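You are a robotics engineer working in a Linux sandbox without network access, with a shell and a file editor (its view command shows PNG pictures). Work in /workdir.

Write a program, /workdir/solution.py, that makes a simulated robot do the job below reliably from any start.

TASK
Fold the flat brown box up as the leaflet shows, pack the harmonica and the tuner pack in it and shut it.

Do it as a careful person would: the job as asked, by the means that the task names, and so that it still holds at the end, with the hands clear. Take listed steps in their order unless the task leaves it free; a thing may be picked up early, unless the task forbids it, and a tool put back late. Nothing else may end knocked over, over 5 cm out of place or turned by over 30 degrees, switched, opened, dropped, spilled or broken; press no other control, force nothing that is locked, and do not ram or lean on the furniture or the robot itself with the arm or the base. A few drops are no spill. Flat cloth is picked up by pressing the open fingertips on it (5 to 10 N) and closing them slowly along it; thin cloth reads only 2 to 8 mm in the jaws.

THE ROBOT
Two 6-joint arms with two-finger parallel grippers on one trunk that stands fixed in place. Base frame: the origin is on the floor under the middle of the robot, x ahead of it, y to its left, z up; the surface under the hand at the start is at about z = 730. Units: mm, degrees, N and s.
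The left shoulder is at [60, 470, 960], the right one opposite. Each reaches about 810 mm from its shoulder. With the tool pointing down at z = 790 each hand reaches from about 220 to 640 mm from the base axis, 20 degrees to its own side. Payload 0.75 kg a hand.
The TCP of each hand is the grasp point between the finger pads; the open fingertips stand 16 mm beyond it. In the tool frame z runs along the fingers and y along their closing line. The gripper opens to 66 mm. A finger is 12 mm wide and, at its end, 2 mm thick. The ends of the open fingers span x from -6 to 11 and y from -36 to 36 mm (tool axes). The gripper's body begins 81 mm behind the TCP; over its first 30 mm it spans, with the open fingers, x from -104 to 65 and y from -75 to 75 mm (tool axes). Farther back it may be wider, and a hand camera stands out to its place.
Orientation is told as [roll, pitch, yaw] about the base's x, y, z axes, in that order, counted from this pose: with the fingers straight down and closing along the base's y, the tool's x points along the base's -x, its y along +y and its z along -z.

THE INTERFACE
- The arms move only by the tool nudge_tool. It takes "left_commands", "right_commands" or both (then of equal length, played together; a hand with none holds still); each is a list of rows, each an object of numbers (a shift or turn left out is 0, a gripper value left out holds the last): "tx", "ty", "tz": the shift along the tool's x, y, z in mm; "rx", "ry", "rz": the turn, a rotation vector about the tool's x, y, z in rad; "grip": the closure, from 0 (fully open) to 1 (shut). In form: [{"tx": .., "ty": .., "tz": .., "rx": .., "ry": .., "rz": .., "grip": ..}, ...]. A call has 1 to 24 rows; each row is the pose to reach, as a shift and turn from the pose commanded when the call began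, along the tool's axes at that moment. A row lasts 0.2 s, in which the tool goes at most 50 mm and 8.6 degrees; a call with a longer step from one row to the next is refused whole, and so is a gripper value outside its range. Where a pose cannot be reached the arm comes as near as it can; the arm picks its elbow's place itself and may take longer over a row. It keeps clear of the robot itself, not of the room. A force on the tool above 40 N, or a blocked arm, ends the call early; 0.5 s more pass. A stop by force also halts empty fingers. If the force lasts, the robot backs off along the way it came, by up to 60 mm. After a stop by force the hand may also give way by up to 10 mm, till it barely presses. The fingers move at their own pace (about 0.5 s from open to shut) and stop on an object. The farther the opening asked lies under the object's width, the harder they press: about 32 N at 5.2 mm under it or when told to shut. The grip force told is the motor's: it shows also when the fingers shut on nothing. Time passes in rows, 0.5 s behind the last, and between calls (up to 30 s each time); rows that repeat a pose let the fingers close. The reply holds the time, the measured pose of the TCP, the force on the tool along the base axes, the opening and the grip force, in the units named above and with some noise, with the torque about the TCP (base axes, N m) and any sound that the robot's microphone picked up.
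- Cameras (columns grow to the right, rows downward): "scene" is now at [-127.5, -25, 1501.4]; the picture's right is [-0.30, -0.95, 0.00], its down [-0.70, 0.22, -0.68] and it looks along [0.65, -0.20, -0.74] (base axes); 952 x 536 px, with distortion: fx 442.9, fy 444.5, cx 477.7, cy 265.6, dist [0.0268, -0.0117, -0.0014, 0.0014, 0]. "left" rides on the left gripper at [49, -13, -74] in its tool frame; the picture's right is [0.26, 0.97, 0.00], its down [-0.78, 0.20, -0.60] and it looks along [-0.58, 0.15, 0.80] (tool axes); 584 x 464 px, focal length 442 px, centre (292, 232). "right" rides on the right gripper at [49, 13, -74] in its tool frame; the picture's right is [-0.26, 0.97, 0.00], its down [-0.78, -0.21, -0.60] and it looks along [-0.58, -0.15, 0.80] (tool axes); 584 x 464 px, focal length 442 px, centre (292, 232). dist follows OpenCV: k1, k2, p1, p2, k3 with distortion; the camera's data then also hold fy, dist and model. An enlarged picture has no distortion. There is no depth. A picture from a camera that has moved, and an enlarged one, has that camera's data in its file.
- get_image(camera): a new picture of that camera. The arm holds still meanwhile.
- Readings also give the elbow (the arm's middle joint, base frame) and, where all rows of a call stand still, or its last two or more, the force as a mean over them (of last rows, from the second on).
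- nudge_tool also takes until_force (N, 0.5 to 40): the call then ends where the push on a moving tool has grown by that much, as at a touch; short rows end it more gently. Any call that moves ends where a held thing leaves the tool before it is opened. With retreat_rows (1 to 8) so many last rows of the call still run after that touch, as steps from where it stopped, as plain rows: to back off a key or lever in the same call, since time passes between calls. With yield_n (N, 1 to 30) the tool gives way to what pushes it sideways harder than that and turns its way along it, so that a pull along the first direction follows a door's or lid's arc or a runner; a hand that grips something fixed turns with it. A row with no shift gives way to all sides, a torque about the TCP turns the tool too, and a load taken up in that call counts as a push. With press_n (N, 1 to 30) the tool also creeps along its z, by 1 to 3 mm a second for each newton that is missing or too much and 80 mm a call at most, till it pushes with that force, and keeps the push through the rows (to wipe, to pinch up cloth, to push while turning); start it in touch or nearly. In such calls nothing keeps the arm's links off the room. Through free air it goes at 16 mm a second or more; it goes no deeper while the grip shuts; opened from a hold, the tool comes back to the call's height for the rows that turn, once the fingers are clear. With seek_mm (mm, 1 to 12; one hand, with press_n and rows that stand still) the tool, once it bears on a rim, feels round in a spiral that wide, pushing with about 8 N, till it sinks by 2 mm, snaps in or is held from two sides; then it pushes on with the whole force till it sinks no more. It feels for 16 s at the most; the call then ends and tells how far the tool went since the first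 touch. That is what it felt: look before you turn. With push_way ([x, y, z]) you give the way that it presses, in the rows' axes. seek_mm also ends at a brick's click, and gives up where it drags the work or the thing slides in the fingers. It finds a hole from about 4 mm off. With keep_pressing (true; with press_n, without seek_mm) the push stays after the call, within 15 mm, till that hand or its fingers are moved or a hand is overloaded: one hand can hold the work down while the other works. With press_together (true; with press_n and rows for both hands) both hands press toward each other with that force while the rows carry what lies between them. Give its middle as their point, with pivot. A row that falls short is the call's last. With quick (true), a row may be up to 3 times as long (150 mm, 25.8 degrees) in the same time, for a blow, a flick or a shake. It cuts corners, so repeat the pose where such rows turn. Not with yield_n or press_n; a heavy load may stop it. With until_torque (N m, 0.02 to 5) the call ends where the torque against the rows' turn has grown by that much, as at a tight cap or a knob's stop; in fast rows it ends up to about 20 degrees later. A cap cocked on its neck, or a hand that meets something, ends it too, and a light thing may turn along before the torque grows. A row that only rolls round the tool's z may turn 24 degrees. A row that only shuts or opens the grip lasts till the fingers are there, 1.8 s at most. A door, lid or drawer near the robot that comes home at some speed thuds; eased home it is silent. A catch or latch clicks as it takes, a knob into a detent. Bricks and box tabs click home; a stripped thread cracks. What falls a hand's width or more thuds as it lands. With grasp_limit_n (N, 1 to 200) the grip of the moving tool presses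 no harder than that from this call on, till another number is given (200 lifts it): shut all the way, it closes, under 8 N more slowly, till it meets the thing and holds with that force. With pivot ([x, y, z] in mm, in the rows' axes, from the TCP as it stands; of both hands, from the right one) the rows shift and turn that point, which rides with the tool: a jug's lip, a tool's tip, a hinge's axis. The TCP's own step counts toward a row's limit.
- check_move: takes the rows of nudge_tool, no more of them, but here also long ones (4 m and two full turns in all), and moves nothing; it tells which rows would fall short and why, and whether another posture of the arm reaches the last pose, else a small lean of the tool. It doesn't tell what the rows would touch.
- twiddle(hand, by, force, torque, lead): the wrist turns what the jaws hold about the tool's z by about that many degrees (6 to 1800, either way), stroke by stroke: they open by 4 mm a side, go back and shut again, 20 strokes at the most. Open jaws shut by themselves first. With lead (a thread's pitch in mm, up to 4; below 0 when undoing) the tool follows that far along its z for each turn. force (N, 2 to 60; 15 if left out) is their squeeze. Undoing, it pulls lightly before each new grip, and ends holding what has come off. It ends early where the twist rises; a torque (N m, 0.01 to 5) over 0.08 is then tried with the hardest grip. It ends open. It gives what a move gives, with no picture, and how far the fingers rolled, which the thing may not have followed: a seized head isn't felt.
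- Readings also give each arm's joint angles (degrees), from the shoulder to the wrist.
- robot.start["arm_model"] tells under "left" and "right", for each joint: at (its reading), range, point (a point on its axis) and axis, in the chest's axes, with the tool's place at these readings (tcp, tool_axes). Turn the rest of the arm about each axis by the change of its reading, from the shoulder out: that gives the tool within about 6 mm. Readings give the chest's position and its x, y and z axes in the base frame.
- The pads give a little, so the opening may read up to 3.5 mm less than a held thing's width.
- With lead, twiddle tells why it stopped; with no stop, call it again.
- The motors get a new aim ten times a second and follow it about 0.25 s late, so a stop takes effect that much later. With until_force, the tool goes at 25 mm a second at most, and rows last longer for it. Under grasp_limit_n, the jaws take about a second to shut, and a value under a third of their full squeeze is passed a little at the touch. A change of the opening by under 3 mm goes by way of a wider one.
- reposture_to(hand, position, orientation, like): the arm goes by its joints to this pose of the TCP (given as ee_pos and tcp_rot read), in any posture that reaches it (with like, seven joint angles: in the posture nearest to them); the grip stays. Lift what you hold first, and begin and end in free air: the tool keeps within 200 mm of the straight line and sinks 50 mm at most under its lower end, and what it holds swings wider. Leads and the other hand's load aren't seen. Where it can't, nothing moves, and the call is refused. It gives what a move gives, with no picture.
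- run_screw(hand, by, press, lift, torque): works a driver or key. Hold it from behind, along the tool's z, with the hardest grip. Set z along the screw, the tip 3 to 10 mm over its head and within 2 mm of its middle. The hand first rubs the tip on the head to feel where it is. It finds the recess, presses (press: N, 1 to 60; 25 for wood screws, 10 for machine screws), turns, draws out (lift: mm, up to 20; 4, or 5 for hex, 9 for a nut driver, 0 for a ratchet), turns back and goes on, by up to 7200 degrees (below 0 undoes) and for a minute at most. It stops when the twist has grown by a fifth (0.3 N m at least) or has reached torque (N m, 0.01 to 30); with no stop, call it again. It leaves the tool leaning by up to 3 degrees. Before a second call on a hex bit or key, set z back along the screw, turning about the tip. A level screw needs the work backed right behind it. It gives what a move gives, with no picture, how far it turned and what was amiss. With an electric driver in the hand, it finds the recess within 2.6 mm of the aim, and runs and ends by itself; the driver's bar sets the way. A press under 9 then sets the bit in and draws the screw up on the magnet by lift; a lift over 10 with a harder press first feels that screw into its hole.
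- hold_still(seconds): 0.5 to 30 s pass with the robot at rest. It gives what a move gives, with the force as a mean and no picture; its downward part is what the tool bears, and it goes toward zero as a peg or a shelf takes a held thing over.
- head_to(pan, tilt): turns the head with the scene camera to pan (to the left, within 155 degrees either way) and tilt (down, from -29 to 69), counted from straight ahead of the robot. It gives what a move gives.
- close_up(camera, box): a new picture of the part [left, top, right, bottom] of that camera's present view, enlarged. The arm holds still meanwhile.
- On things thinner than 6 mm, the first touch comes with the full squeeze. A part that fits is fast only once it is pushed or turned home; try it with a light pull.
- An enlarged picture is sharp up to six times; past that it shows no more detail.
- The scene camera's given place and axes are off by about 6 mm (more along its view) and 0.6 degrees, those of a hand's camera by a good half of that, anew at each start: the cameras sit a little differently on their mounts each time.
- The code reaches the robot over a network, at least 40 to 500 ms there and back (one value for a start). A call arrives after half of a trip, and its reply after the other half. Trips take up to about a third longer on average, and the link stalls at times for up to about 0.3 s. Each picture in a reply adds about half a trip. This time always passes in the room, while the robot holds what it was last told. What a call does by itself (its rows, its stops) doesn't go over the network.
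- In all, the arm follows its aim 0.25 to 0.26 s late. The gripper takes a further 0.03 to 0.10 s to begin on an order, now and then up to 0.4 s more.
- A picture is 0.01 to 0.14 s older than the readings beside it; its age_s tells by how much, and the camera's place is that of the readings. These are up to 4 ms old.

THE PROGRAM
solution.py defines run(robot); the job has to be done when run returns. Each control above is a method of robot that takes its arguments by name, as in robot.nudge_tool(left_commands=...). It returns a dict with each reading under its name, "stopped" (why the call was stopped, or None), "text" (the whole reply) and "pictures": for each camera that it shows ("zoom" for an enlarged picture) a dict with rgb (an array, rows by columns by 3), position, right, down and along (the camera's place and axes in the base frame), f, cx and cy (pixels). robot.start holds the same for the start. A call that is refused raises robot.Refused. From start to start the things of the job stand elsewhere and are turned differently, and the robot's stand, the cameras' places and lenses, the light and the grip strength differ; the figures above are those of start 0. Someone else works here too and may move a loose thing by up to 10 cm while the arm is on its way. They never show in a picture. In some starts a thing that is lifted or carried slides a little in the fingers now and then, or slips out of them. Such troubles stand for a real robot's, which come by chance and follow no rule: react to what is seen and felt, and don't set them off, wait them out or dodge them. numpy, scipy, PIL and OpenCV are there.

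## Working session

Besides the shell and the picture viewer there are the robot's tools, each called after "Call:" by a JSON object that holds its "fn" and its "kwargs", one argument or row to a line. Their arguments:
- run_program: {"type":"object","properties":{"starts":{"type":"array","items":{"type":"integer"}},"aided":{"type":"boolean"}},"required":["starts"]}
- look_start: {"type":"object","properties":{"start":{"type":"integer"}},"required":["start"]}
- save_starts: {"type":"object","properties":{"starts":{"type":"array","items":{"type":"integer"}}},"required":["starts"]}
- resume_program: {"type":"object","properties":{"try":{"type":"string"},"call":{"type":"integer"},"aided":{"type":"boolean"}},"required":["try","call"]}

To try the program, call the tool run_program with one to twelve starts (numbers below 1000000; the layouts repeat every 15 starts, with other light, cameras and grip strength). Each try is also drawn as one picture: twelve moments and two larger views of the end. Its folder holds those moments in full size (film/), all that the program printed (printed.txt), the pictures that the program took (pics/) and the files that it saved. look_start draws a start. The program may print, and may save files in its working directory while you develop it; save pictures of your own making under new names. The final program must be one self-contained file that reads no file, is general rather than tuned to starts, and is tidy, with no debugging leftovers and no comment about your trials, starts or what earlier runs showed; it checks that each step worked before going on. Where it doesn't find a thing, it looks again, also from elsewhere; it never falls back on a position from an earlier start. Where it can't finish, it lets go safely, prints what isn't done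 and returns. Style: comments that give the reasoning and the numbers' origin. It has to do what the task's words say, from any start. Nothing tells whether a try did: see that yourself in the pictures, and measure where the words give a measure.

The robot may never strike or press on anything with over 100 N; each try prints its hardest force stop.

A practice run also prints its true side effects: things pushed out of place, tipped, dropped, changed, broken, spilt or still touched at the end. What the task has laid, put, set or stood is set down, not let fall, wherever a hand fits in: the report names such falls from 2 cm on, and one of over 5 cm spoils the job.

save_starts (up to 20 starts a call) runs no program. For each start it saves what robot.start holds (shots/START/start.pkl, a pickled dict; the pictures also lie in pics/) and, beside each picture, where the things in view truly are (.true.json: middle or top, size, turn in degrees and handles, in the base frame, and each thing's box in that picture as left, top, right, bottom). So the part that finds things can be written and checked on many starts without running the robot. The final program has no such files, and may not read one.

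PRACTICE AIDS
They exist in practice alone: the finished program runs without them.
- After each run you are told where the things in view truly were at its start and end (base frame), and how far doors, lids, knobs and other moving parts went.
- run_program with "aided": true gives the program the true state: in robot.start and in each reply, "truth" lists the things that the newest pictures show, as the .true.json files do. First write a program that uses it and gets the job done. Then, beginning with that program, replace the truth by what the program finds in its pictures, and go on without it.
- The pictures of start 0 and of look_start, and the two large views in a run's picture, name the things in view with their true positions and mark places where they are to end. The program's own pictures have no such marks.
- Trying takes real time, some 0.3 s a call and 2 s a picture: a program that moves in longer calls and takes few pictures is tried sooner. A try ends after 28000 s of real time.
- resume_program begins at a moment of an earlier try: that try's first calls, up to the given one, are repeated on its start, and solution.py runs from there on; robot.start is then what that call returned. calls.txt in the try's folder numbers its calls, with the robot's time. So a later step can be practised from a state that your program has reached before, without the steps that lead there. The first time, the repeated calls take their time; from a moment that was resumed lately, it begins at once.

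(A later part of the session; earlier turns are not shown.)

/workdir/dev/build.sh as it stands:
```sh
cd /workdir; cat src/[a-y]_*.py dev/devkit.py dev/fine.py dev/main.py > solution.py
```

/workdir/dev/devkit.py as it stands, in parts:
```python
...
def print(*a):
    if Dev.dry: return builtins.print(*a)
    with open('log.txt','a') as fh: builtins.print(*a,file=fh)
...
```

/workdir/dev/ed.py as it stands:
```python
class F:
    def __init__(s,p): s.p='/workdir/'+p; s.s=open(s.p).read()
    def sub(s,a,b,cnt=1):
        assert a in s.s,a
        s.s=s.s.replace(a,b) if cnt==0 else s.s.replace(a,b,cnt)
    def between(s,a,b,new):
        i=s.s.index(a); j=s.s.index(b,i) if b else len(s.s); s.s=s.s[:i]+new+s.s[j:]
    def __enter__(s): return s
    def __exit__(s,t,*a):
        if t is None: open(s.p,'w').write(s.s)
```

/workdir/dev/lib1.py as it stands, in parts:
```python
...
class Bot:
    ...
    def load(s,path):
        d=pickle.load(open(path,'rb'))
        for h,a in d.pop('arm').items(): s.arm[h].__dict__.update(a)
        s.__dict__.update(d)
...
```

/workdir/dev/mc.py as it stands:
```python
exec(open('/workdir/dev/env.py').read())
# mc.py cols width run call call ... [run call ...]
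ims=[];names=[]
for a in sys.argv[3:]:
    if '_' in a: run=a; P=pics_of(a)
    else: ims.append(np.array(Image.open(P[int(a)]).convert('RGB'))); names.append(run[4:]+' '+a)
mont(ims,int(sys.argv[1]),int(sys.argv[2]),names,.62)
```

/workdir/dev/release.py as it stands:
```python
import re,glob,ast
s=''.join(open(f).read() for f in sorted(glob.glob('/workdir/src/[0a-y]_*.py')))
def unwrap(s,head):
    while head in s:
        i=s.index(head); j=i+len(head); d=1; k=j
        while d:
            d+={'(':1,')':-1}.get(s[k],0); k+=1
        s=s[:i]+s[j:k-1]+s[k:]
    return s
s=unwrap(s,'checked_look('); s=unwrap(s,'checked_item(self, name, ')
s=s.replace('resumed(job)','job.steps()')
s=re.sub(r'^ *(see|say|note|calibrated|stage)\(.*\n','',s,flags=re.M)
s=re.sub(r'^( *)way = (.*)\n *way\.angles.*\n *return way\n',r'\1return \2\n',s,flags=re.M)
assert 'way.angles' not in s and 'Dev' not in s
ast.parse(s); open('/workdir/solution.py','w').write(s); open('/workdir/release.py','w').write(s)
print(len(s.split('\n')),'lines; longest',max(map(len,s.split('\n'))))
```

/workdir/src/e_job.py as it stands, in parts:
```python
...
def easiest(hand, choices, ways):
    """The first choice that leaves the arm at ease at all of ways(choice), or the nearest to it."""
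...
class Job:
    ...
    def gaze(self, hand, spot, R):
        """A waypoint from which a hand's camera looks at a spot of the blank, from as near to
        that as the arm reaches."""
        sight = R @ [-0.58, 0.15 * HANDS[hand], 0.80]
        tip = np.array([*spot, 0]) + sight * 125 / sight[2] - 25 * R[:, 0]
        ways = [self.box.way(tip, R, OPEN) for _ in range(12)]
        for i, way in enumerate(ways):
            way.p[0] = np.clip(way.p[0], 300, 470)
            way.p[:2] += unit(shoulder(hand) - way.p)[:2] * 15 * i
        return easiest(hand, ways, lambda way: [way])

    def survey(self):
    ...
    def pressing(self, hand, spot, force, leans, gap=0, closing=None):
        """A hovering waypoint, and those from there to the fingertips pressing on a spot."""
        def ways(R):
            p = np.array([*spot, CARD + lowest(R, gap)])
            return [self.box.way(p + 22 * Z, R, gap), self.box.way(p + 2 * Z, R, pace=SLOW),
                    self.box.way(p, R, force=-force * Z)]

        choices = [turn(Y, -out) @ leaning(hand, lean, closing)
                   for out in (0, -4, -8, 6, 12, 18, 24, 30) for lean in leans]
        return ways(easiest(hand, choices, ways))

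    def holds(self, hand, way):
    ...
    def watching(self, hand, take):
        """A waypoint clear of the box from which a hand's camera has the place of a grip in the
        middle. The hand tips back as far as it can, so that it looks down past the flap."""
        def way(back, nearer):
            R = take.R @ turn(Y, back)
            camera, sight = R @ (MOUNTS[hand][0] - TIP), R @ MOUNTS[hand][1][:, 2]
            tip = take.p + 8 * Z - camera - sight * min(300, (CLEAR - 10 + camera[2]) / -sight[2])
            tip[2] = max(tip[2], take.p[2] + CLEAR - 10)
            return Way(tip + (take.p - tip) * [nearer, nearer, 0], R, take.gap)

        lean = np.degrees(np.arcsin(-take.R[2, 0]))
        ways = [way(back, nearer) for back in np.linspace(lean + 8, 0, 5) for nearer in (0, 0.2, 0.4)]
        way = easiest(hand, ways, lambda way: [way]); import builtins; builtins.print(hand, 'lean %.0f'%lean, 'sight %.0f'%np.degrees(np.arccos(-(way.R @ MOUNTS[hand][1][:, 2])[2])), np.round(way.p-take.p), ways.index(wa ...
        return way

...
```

```bash
cd /workdir && python3 - <<'E'
exec(open('/workdir/dev/ed.py').read())
import re
s=open('src/e_job.py').read()
i=s.index("        way = easiest(hand, ways, lambda way: [way]); import builtins")
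j=s.index("        return way\n",i)+len("        return way\n")
s=s[:i]+"        return easiest(hand, ways, lambda way: [way])\n"+s[j:]
open('src/e_job.py','w').write(s)
E
sh dev/build.sh; cat dev/dry.py; V=1 python3 dev/dry.py 7 18 | tail -40
```

```text
"""offline dry run: reach and collisions.  usage: dry.py layouts [verbose]"""
import sys,pickle,glob,json,os
from scipy.spatial import cKDTree
src=''.join(open(f).read() for f in sorted(glob.glob('/workdir/src/[a-y]_*.py')))+open('/workdir/dev/devkit.py').read()
exec(src)
Dev.dry=True
def cuboid(x,y,z,st=5):
    g=np.meshgrid(*[np.linspace(a,b,int(abs(b-a)/st)+2) for a,b in(x,y,z)],indexing='ij')
    m=np.zeros(g[0].shape,bool); m[[0,-1]]=m[:,[0,-1]]=m[:,:,[0,-1]]=True
    return np.stack([a[m] for a in g],1)
def parts(h,gap):
    s=HANDS[h]; f=np.concatenate([finger(w,gap).reshape(2,5,-1,3)[:,:,::3].reshape(-1,3) for w in(1,-1)])
    root=np.concatenate([cuboid((-24,26),(w*(gap/2+6),w*(gap/2+27)),(-72,-33)) for w in(1,-1)])-TIP
    return dict(finger=f,root=root,rail=cuboid((-20,20),(-76,76),(-100,-72))-TIP,cam=cuboid((40,65),(-s*26,0),(-94,-71))-TIP,
                d405=np.concatenate([cuboid((-110,-62),(-22,22),(-137,-93)),cuboid((-62,-20),(-15,15),(-130,-105))])-TIP,body=cuboid((-30,30),(-35,35),(-215,-100),8)-TIP)
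def seg(P,a,b):
    t=np.clip((P-a)@(b-a)/((b-a)@(b-a)+1e-9),0,1); return np.linalg.norm(P-a-t[:,None]*(b-a),axis=1)
def prism(P,poly,z0=0,z1=3):
    a=np.array(poly,float); lo,hi=a.min(0)-25,a.max(0)+25
    P=P[(P[:,0]>lo[0])&(P[:,0]<hi[0])&(P[:,1]>lo[1])&(P[:,1]<hi[1])&(P[:,2]>z0-25)&(P[:,2]<z1+25)]
    if not len(P): return 25
    d=np.min([seg(P[:,:2],u,v) for u,v in zip(a,np.roll(a,-1,0))],0); ins=inside(poly,P); dz=np.maximum(z0-P[:,2],P[:,2]-z1)
    out=np.where(ins,dz,np.hypot(d,np.maximum(dz,0))).min()
    deep=ins&(dz<0.5)
    if deep.any() and z1-z0<4:
        near=ins&(np.abs(P[:,2]-1.5)<12)
        return min(out,-min(d[deep].max(),max(P[near,2].max()-z0,0),max(z1-P[near,2].min(),0)))
    return out
class Fake:
    def __init__(s,k): s.start=pickle.load(open('/workdir/shots/%d/start.pkl'%k,'rb'))
    def __getattr__(s,n):
        def f(**k):
            Dev.t+=k.get('seconds',.5); return {'text':''}
        return f
REP={}; pinch={'left':1,'right':1}
def warn(k,v,lim):
    if v<lim: k=(Dev.tag,)+k+((Dev.where,) if os.environ.get('V') else ()); REP[k]=min(REP.get(k,1e9),v)
def check(job,poses,ang,G,moving):
    box=job.box; clouds={}
    for h,(p,R,gap) in poses.items():
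        q=inverse(h,p-R@TIP,R)
        if q is None: warn((h,'UNREACHABLE'),-1,0); continue
        warn((h,'reach'),605.9-np.linalg.norm(p-R@TIP-HAND*R[:,2]-shoulder(h)),12)
        warn((h,'q1'),70-q[1],3); warn((h,'q3'),175-abs(q[3]),8); warn((h,'q4hi'),126-q[4],5); warn((h,'q4lo'),q[4],15); warn((h,'q5'),175-abs(q[5]),8); warn((h,'q2'),178-q[2],8)
        if h in Dev.q: warn((h,'jump'),-np.abs(q-Dev.q[h]).max(),-25)
        Dev.q[h]=q
        c={n:p+P@R.T for n,P in parts(h,gap).items()}
        pts=forward(h,q)[2]; t=np.linspace(0,1,25)[:,None]
        c['arm']=np.concatenate([pts[2]+(pts[4]-pts[2])*t+d*26 for d in(X,-X,Y,-Y,Z,-Z)]); clouds[h]=c
        Dev.log.append((Dev.tag,h,q))
        if h not in moving and not ang: continue
        for n,P in c.items():
            warn((h,n,'plate'),np.hypot(np.maximum(P[:,0]-180,0),np.maximum(P[:,2]-833,0)).min(),8)
            B=(P-Dev.board[0])@Dev.board[1]
            warn((h,n,'board'),prism(B,mirrored([(165,-430),(165,430)]),-8,0),-1.5 if n=='finger' else 4)
            warn((h,n,'table'),P[:,2].min()-730,0 if n=='finger' else 4)
            for nm,(pp,RR,sz) in Dev.items.items():
                warn((h,n,nm),prism((P-pp)@RR,mirrored([(sz[0]/2,-sz[1]/2),(sz[0]/2,sz[1]/2)]),-sz[2]/2,sz[2]/2),4)
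            m=(B[:,1]<225)&(P[:,2]<985); warn((h,n,'leaflet'),(205+(P[m,2]-730)*.68-B[m,0]).min(initial=99)*.82,6)
            L=((P-box.p)@box.R-G[1])@G[0]
            for k in PANELS:
                Rp,pp=box.fold(k,ang)
                if n=='finger' and gap<1 and (k in('front','inner','top','flap') or k[0] in('side','front ear','wing')) and pinch.get(h): continue
                warn((h,n,short(k)),prism((L-pp)@Rp,PANELS[k][3]),-2 if n=='finger' else 3)
    C=job.box.p+(np.concatenate([np.c_[P,np.zeros(len(P))]@box.fold(k,ang)[0].T+box.fold(k,ang)[1] for k in('flap','inner',('wing',1),('wing',-1)) for o in [np.array(PANELS[k][3],float)] for P in [np.concatenate([np.linspace(a,b,12) for a,b in zip(o,np.roll(o,-1,0))])]])@G[0].T+G[1])@box.R.T
    for nm,(pp,RR,sz) in Dev.items.items(): warn(('card',nm),prism((C-pp)@RR,mirrored([(sz[0]/2,-sz[1]/2),(sz[0]/2,sz[1]/2)]),-sz[2]/2,sz[2]/2),8)
    if len(clouds)==2:
        for n,P in clouds['left'].items():
            T=cKDTree(P)
            for m,Q in clouds['right'].items():
                warn(('hands',n,m),T.query(Q,distance_upper_bound=30)[0].min(),15)
I=(np.eye(3),np.zeros(3))
def move(self,settle=False,carrying=False,**ways):
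    job=Dev.job; seqs={}; fr=sys._getframe(1); Dev.where='%s:%d<%d'%(fr.f_code.co_name,fr.f_lineno,fr.f_back.f_lineno)
    for h,ws in ways.items():
        a=self.arms[h]; rows=[]; prev=Dev.prev.get(h)
        for w in ws:
            try: r=a.plan([w])
            except Trouble: warn((h,'UNREACHABLE'),-1,0); continue
            A=getattr(w,'angles',None); G=getattr(w,'tilt',None) or I
            for i,(q,g,F) in enumerate(r):
                f=(i+1)/len(r); ang={}
                if A is not None:
                    P=prev if prev is not None else {}
                    ang={k:P.get(k,job.box.angles[k])*(1-f)+v*f for k,v in A.items()}
                rows.append((a.tip(q)+(g,),ang,G,i==len(r)-1 or G is I))
            a.q,a.gap,a.force=r[-1]; prev=A
        Dev.prev[h]=prev; seqs[h]=rows
    seqs={h:r for h,r in seqs.items() if r}
    if not seqs: return
    n=max(map(len,seqs.values())); Dev.t+=n*.2+.7*(1+n//24)
    for i in range(n):
        poses={h:a.tip()+(a.gap,) for h,a in self.arms.items()}; ang={}; G=I; ok=True
        for h,r in seqs.items():
            poses[h],a,g,o=r[min(i,len(r)-1)]; ang.update(a); ok&=o
            if g is not I: G=g
        if not Dev.on: Dev.q={}
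        if ok and Dev.on: check(job,poses,ang,G,seqs)
Rig.move=move
def init(s,rig): s.rig=rig
Eyes.__init__=init; Eyes.scene=Eyes.hand=lambda *a:None
search=fit=find_item=lambda *a:None
_init=Job.__init__
def jinit(s,robot):
    _init(s,robot); Dev.job=s; t=Dev.T['flat brown box']; s.box=Box(t['centre'][0],t['centre'][1],t['yaw']%360-180); s.board=Box(*s.box.p[:2],s.box.yaw)
Job.__init__=jinit
def achieve(s,action,check):
    action(); return True
Job.achieve=achieve
Rig.sounds=property(lambda s:'click click',lambda s,v:None)

Rig.joints=lambda s,h:s.arms[h].q
Rig.gap=lambda s,h:s.arms[h].gap or ({'17':27,'18':48}.get(Dev.tag,0))
if __name__=='__main__':
  only=sys.argv[2].split(',') if len(sys.argv)>2 else None
  def stg(t): Dev.tag=t; Dev.on=only is None or t in only
  Dev.stage=staticmethod(stg)
  for k in eval('[%s]'%sys.argv[1]):
    T={}
    for f in glob.glob(f'/workdir/shots/{k}/pics/*.true.json'):
        d=json.load(open(f)); d=d if isinstance(d,list) else d.get('things',d)
        for t in d: T[t['name']]=t
    Dev.T=T; rb=Fake(k); rb.start['truth']=list(T.values())
    b=T['black work board']; Dev.board=(np.r_[b['centre'][:2],738.],turn(Z,b['yaw']+90)); Dev.leaf=b['centre'][0]+235
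    Dev.items={n[:5]:(np.array(T[n]['centre']),turn(Z,T[n]['yaw']),T[n]['size']) for n in('harmonica','tuner pack')}
    Dev.t=0; Dev.log=[]; Dev.prev={}; Dev.q={}; stg("start"); REP.clear()
    try: run(rb)
    except Trouble as e: print('TROUBLE',Dev.tag,e)
    print('layout',k,'time %.0f'%Dev.t)
    tags={}
    for kk,v in REP.items(): tags.setdefault(kk[0],[]).append('%s %.0f'%('/'.join(x[0].upper() if x in HANDS else x for x in kk[1:]),v))
    for t,v in tags.items(): print('  ',t+':',', '.join(v))
    if os.environ.get('Q'):
        for t in dict.fromkeys(l[0] for l in Dev.log):
            for h in HANDS:
                q=np.array([l[2] for l in Dev.log if l[0]==t and l[1]==h])
                if len(q) and np.ptp(q,axis=0).max()>1: print('     ',t,h,q.min(0).round(),q.max(0).round())
The box is folded, packed and shut.
layout 7 time 417
```

```bash
cd /workdir && cat src/[a-y]_*.py | sed -n '1560,1571p'; python3 - <<'E'
import json,glob
for k in range(15):
    T={}
    for f in glob.glob(f'/workdir/shots/{k}/pics/*.true.json'):
        d=json.load(open(f)); d=d if isinstance(d,list) else d.get('things',d)
        for t in d: T[t['name']]=t
    b=T['flat brown box'];t=T['tuner pack']
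    print(k,[round(x) for x in b['centre']],round(b['yaw']),[round(x) for x in t['centre']],round(t['yaw']),t['size'])
E
```

```text
                place = before + change / 2
                break
        take, put = ways(place)
        self.approach(**{hand: raised(take, 35)})
        self.rig.move(**{hand: [Way(take.p, take.R, pace=15), Way(take.p, take.R, 0, rest=2)]})
        see(self, "holds " + name, take.p - box.p)
        if abs(self.rig.gap(hand) - width) > 9:
            raise Trouble("the fingers missed the " + name)
        carry = [Way(take.p + 20 * Z, take.R, pace=SLOW), Way(take.p + CLEAR * Z, take.R),
                 Way(put.p + CLEAR * Z, put.R), Way(put.p + 14 * Z, put.R, pace=20)]
        self.rig.move(carrying=True, settle=True, **{hand: carry})
        see(self, "carries " + name)
0 [451, -34, 739] -180 [549, -430, 749] 180 [70.0, 48.0, 22.0]
1 [475, -1, 739] 179 [394, -478, 749] 5 [70.0, 48.0, 22.0]
2 [373, 66, 739] 180 [411, -335, 749] -72 [70.0, 48.0, 22.0]
3 [456, 15, 739] -179 [517, -376, 749] -168 [70.0, 48.0, 22.0]
4 [430, 57, 739] 179 [339, -334, 749] 82 [70.0, 48.0, 22.0]
5 [336, -36, 739] -179 [362, -480, 749] 94 [70.0, 48.0, 22.0]
6 [475, -57, 739] 180 [396, -458, 749] -154 [70.0, 48.0, 22.0]
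7 [365, 115, 739] 180 [439, -267, 749] 132 [70.0, 48.0, 22.0]
8 [339, -3, 739] -179 [272, -417, 749] -155 [70.0, 48.0, 22.0]
9 [445, 104, 739] -180 [372, -299, 749] 132 [70.0, 48.0, 22.0]
10 [421, 91, 739] -180 [430, -360, 749] 117 [70.0, 48.0, 22.0]
11 [357, -40, 739] 178 [395, -497, 749] -176 [70.0, 48.0, 22.0]
12 [395, 1, 739] 180 [315, -486, 749] 62 [70.0, 48.0, 22.0]
13 [499, 19, 739] 180 [536, -363, 749] -121 [70.0, 48.0, 22.0]
14 [445, 100, 739] -177 [406, -313, 749] 85 [70.0, 48.0, 22.0]
```

Call:
{"fn": "resume_program", "kwargs": {
  "try": "071_start67",
  "call": 181,
  "aided": true
}}

```text
start 67: the program ran to its end; ended at 497 s after 47 calls; force stops 0; side effects: none; picture: runs/072_start67/film.png
truly, at the start (base frame, mm): flat brown box middle [365.0, 115.0, 739.0], turned 180.0 degrees; harmonica middle [447.0, 383.0, 748.0], turned -59.0 degrees; flat brown box inside top [365.0, 114.0, 741.0], turned 180.0 degrees; tuner pack middle [439.0, -267.0, 749.0], turned 132.0 degrees; flat brown box right back ear middle [251.0, 9.0, 739.0], turned to 0.0 degrees (shut 90.0, open 0.0); flat brown box right lid wing middle [261.0, -98.0, 739.0], turned to 0.0 degrees (shut 90.0, open 0.0); flat brown box back wall middle [364.0, 7.0, 739.0], turned to -0.0 degrees (shut 90.0, open 0.0); flat brown box lid middle [363.0, -96.0, 739.0], turned to 0.0 degrees (shut 90.0, open 0.0); black work board middle [364.0, 38.0, 734.0], turned -90.0 degrees; flat brown box inner wall middle [366.0, 283.0, 739.0], turned to -0.0 degrees (shut 90.0, open 0.0); flat brown box right side middle [252.0, 116.0, 739.0], turned to -0.0 degrees (shut 90.0, open 0.0); flat brown box wall top middle [366.0, 254.0, 739.0], turned to -0.0 degrees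 (shut 90.0, open 0.0); flat brown box lid flap middle [363.0, -194.0, 739.0], turned to 0.0 degrees (shut 90.0, open 0.0); flat brown box left front ear middle [479.0, 222.0, 739.0], turned to -0.0 degrees (shut 90.0, open 0.0); flat brown box left lid wing middle [466.0, -100.0, 739.0], turned to 0.0 degrees (shut 90.0, open 0.0); flat brown box front wall middle [366.0, 224.0, 739.0], turned to -0.0 degrees (shut 90.0, open 0.0)
truly, at the end (base frame, mm): flat brown box middle [380.0, 131.0, 739.0], turned -178.0 degrees; harmonica middle [411.0, 134.0, 751.0], turned -88.0 degrees; flat brown box wall top middle [378.0, 209.0, 793.0], turned to 83.1 degrees (shut 90.0, open 0.0); flat brown box front wall middle [377.0, 213.0, 766.0], turned to 89.5 degrees (shut 90.0, open 0.0); flat brown box inner wall middle [378.0, 206.0, 767.0], turned to 96.1 degrees (shut 90.0, open 0.0); flat brown box left front ear middle [434.0, 211.0, 765.0], turned to 89.6 degrees (shut 90.0, open 0.0); flat brown box lid flap middle [378.0, 201.0, 764.0], turned to 85.2 degrees (shut 90.0, open 0.0); flat brown box back wall middle [383.0, 48.0, 766.0], turned to 87.8 degrees (shut 90.0, open 0.0); flat brown box right front ear middle [321.0, 207.0, 766.0], turned to 89.6 degrees (shut 90.0, open 0.0); flat brown box lid middle [380.0, 124.0, 789.0], turned to 94.6 degrees (shut 90.0, open 0.0); flat brown box right back ear middle [326.0, 51.0, 766.0], turned to 89.5 degrees (shut 90.0, open 0.0); black work board middle [364.0, 38.0, 734.0], turned -90.0 degrees; flat brown box left lid wing middle [460.0, 129.0, 769.0], turned to 97.1 degrees (shut 90.0, open 0.0); flat brown box left side middle [466.0, 134.0, 766.0], turned to 91.2 degrees (shut 90.0, open 0.0); flat brown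 box right lid wing middle [300.0, 124.0, 769.0], turned to 93.8 degrees (shut 90.0, open 0.0); flat brown box right side middle [294.0, 128.0, 766.0], turned to 90.4 degrees (shut 90.0, open 0.0)
truly, parts that move: flat brown box right back ear turns from 90 (shut) to 0 (open) degrees: 0 at the start, -27.9 to 157.4 on the way, 89.5 at the end; flat brown box right lid wing turns from 90 (shut) to 0 (open) degrees: 0 at the start, 0 to 162.3 on the way, 93.8 at the end; flat brown box back wall turns from 90 (shut) to 0 (open) degrees: -0 at the start, -4.1 to 90.5 on the way, 87.8 at the end; flat brown box lid turns from 90 (shut) to 0 (open) degrees: 0 at the start, -4.4 to 94.6 on the way, 94.6 at the end; flat brown box inner wall turns from 90 (shut) to 0 (open) degrees: -0 at the start, -0 to 100.4 on the way, 96.1 at the end; flat brown box right side turns from 90 (shut) to 0 (open) degrees: -0 at the start, -0 to 146.9 on the way, 90.4 at the end; flat brown box wall top turns from 90 (shut) to 0 (open) degrees: -0 at the start, -0 to 98.4 on the way, 83.1 at the end; flat brown box lid flap turns from 90 (shut) to 0 (open) degrees: 0 at the start, -5.1 to 125.8 on the way, 85.2 at the end
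```

```bash
cd /workdir && cat runs/072_start67/printed.txt | tail -30; ls runs/072_start67/ runs/072_start67/pics | head -60
```

```text
runs/072_start67/:
calls.txt
film
film.png
log.pkl
log.txt
pics
printed.txt
solution.py
state_18.pkl
state_19.pkl

runs/072_start67/pics:
216_zoom.json
216_zoom.png
218_scene.json
218_scene.png
220_zoom.json
220_zoom.png
223_right.json
223_right.png
226_zoom.json
226_zoom.png
229_zoom.json
229_zoom.png
233_zoom.json
233_zoom.png
234_zoom.json
234_zoom.png
246_zoom.json
246_zoom.png
249_zoom.json
249_zoom.png
253_zoom.json
253_zoom.png
256_zoom.json
256_zoom.png
258_zoom.json
258_zoom.png
260_zoom.json
260_zoom.png
262_zoom.json
262_zoom.png
266_zoom.json
266_zoom.png
```

View /workdir/runs/072_start67/film.png

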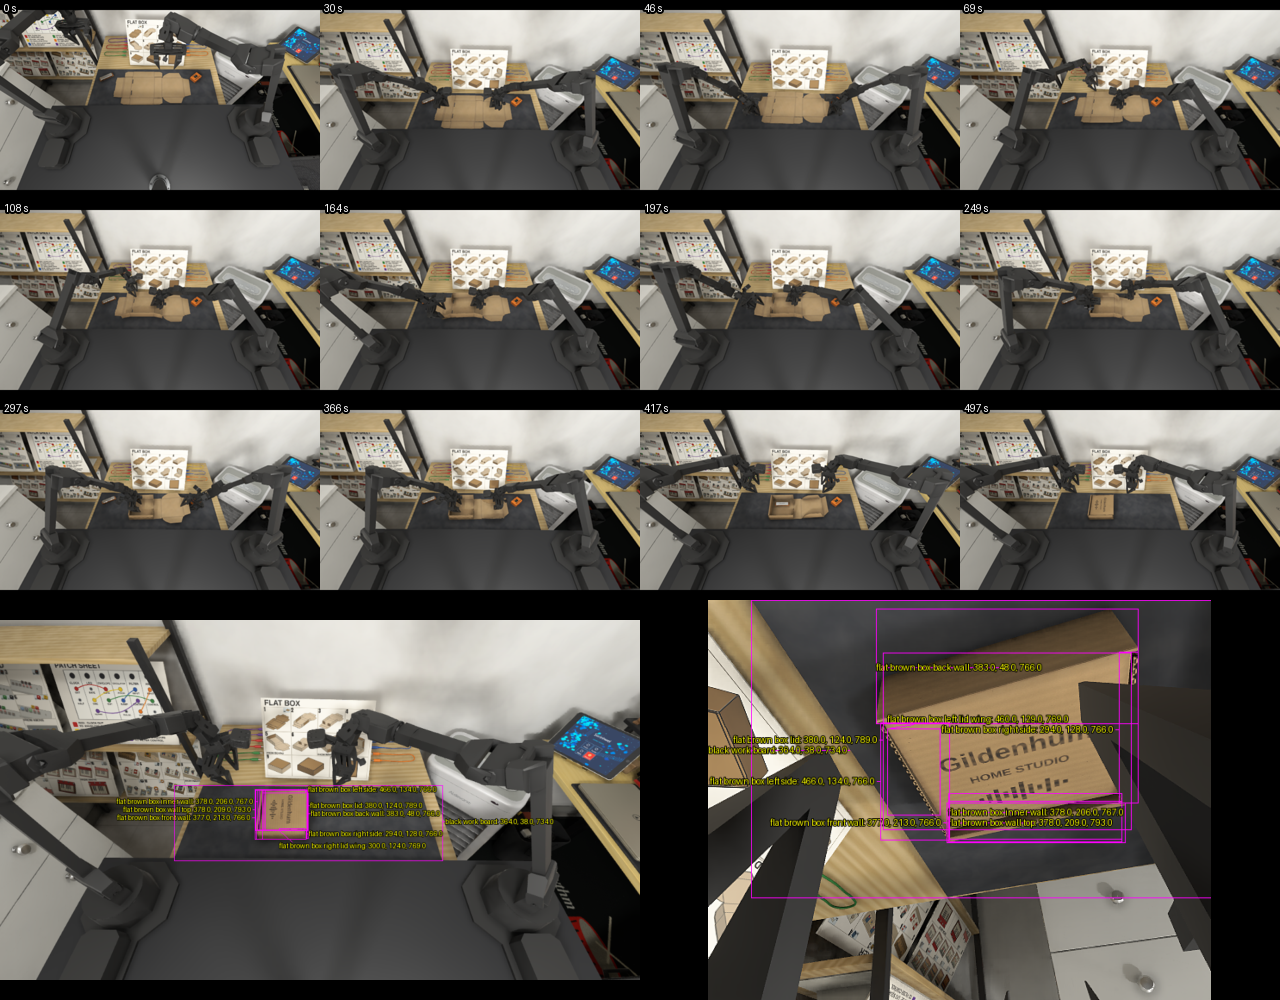

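```bash
cd /workdir && cat runs/072_start67/log.txt | cut -c1-220 | head -60; python3 dev/mc.py 3 520 072 223 226 229 233 234 246
```

```text
== 18 pack the tuner pack: call 183 t 417
 185 item tuner pack scene err [-3.   0.2 -0.4] res [0.4 0.5 0.6] in box [  47.3 -396.    11. ] 132.0 0 
 188 item tuner pack right err [-2.6  0.2 -0.1] res [0.4 0.4 0.6] in box [  47.3 -396.    11. ] 132.0 0 
  191 holds tuner pack: L[25 219 191] e[0 0 1] F[2 -1 0] g66 R[45 -394  7] e[1 2 1] F[-2 -3 2] g47 | [-0.2 -0.6 -0. ] 0 
  194 carries tuner pack: L[25 219 192] e[-1 0 2] F[1 -1 0] g66 R[-24 -2 23] e[0 -2 -1] F[1 1 0] g47 | [-0.2 -0.6 -0.1] 0 
 197 look 0.86 moved [-0.  0.] err [-0.2 -0.5 -0. ] back=2 |  
 198 item tuner pack scene err [ 2.  -0.3 -0.3] res [0.3 0.3 0.5] in box [-27.8  -0.7  14. ] -88.0 0 
== 19 shut the lid: call 198 t 445
   skim [-1.1 36.   1.3 -0.2  0.3]
   skim [-3.4 31.7  0.5 -2.7  0.5]
   skim [-3.6 27.2  0.6 -3.1  1.1]
   skim [-0.1 18.4  0.1  0.2  1. ]
   skim [ 0.6 12.4 -0.2  0.8  0.8]
   skim [ 0.6  5.8 -0.1  0.6  0.8]
   skim [0.8 1.1 0.4 0.6 1.2]
   skim [0.4 0.1 0.2 0.2 1.3]
  210 under lid: L[-8 87 20] e[2 0 -1] F[-1 1 1] g0 R[-20 -251  28] e[0 0 -1] F[-2 -2 2] g66 | [-0.2 -0.5 -0. ] 0 
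  212 lid over: L[-8 87 19] e[2 0 -2] F[-1 0 2] g0 R[-20 55 168] e[0 -1 -5] F[-4 -7 2] g66 | [-0.2 -0.5  0.2] 0 back 90, lid 52
 216 look 0.81 moved [0.5 1.9] err [ 0.3 -0.6 -0.1] lid=64 flap=44 | lid 59, bear+ 90 | WRONG lid 64/59
  219 flap in: L[-9 59 98] e[1 0 0] F[-1 6 1] g0 R[-1 -63 61] e[0 1 -2] F[0 -3 6] g54 | [ 0.3 -0.6 -0.1] 0 flap 113
  221 lid 77: L[-12 63 59] e[-1 -4 1] F[-1 3 1] g0 R[0 -59 49] e[0 0 0] F[-3 -7 7] g59 | [ 0.3 -1.6 -0.1] 0 lid 78, flap 126
  223 left off: L[-12 56 92] e[-2 1 -1] F[-3 2 1] g0 R[-2 -61 38] e[-2 -3 -7] F[-2 -4 8] g59 | [ 0.3 -1.6  0. ] 0 back 88, lid 94, flap 85
  225 lid 90: L[-12 56 55] e[-2 2 -3] F[0 0 1] g0 R[-2 -61 38] e[-2 -2 -7] F[2 2 -2] g59 | [ 0.3 -1.6  0. ] 0 
level True 94.6
The box is folded, packed and shut.Traceback (most recent call last):
  File "/workdir/dev/mc.py", line 6, in <module>
    else: ims.append(np.array(Image.open(P[int(a)]).convert('RGB'))); names.append(run[4:]+' '+a)
                                         ^
NameError: name 'P' is not defined
```

View /workdir/pics/m.png

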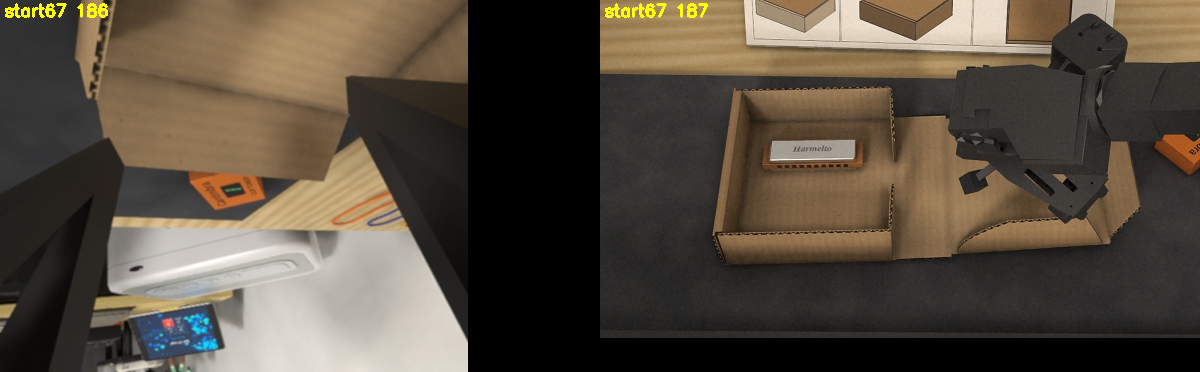

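```bash
cd /workdir && echo 'Dev.sees=False; Dev.fallback=False' > dev/main.py && python3 dev/release.py && wc solution.py && awk '{ if (length($0)>m) m=length($0) } END {print m}' solution.py && grep -nE "Dev\b|say\(|see\(|truth|checked_|open\(|pickle|builtins" solution.py; python3 -m pyflakes solution.py 2>&1 | head
```

```text
1738 lines; longest 120
 1737 12143 90803 solution.py
120
python3.13: No module named pyflakes
```

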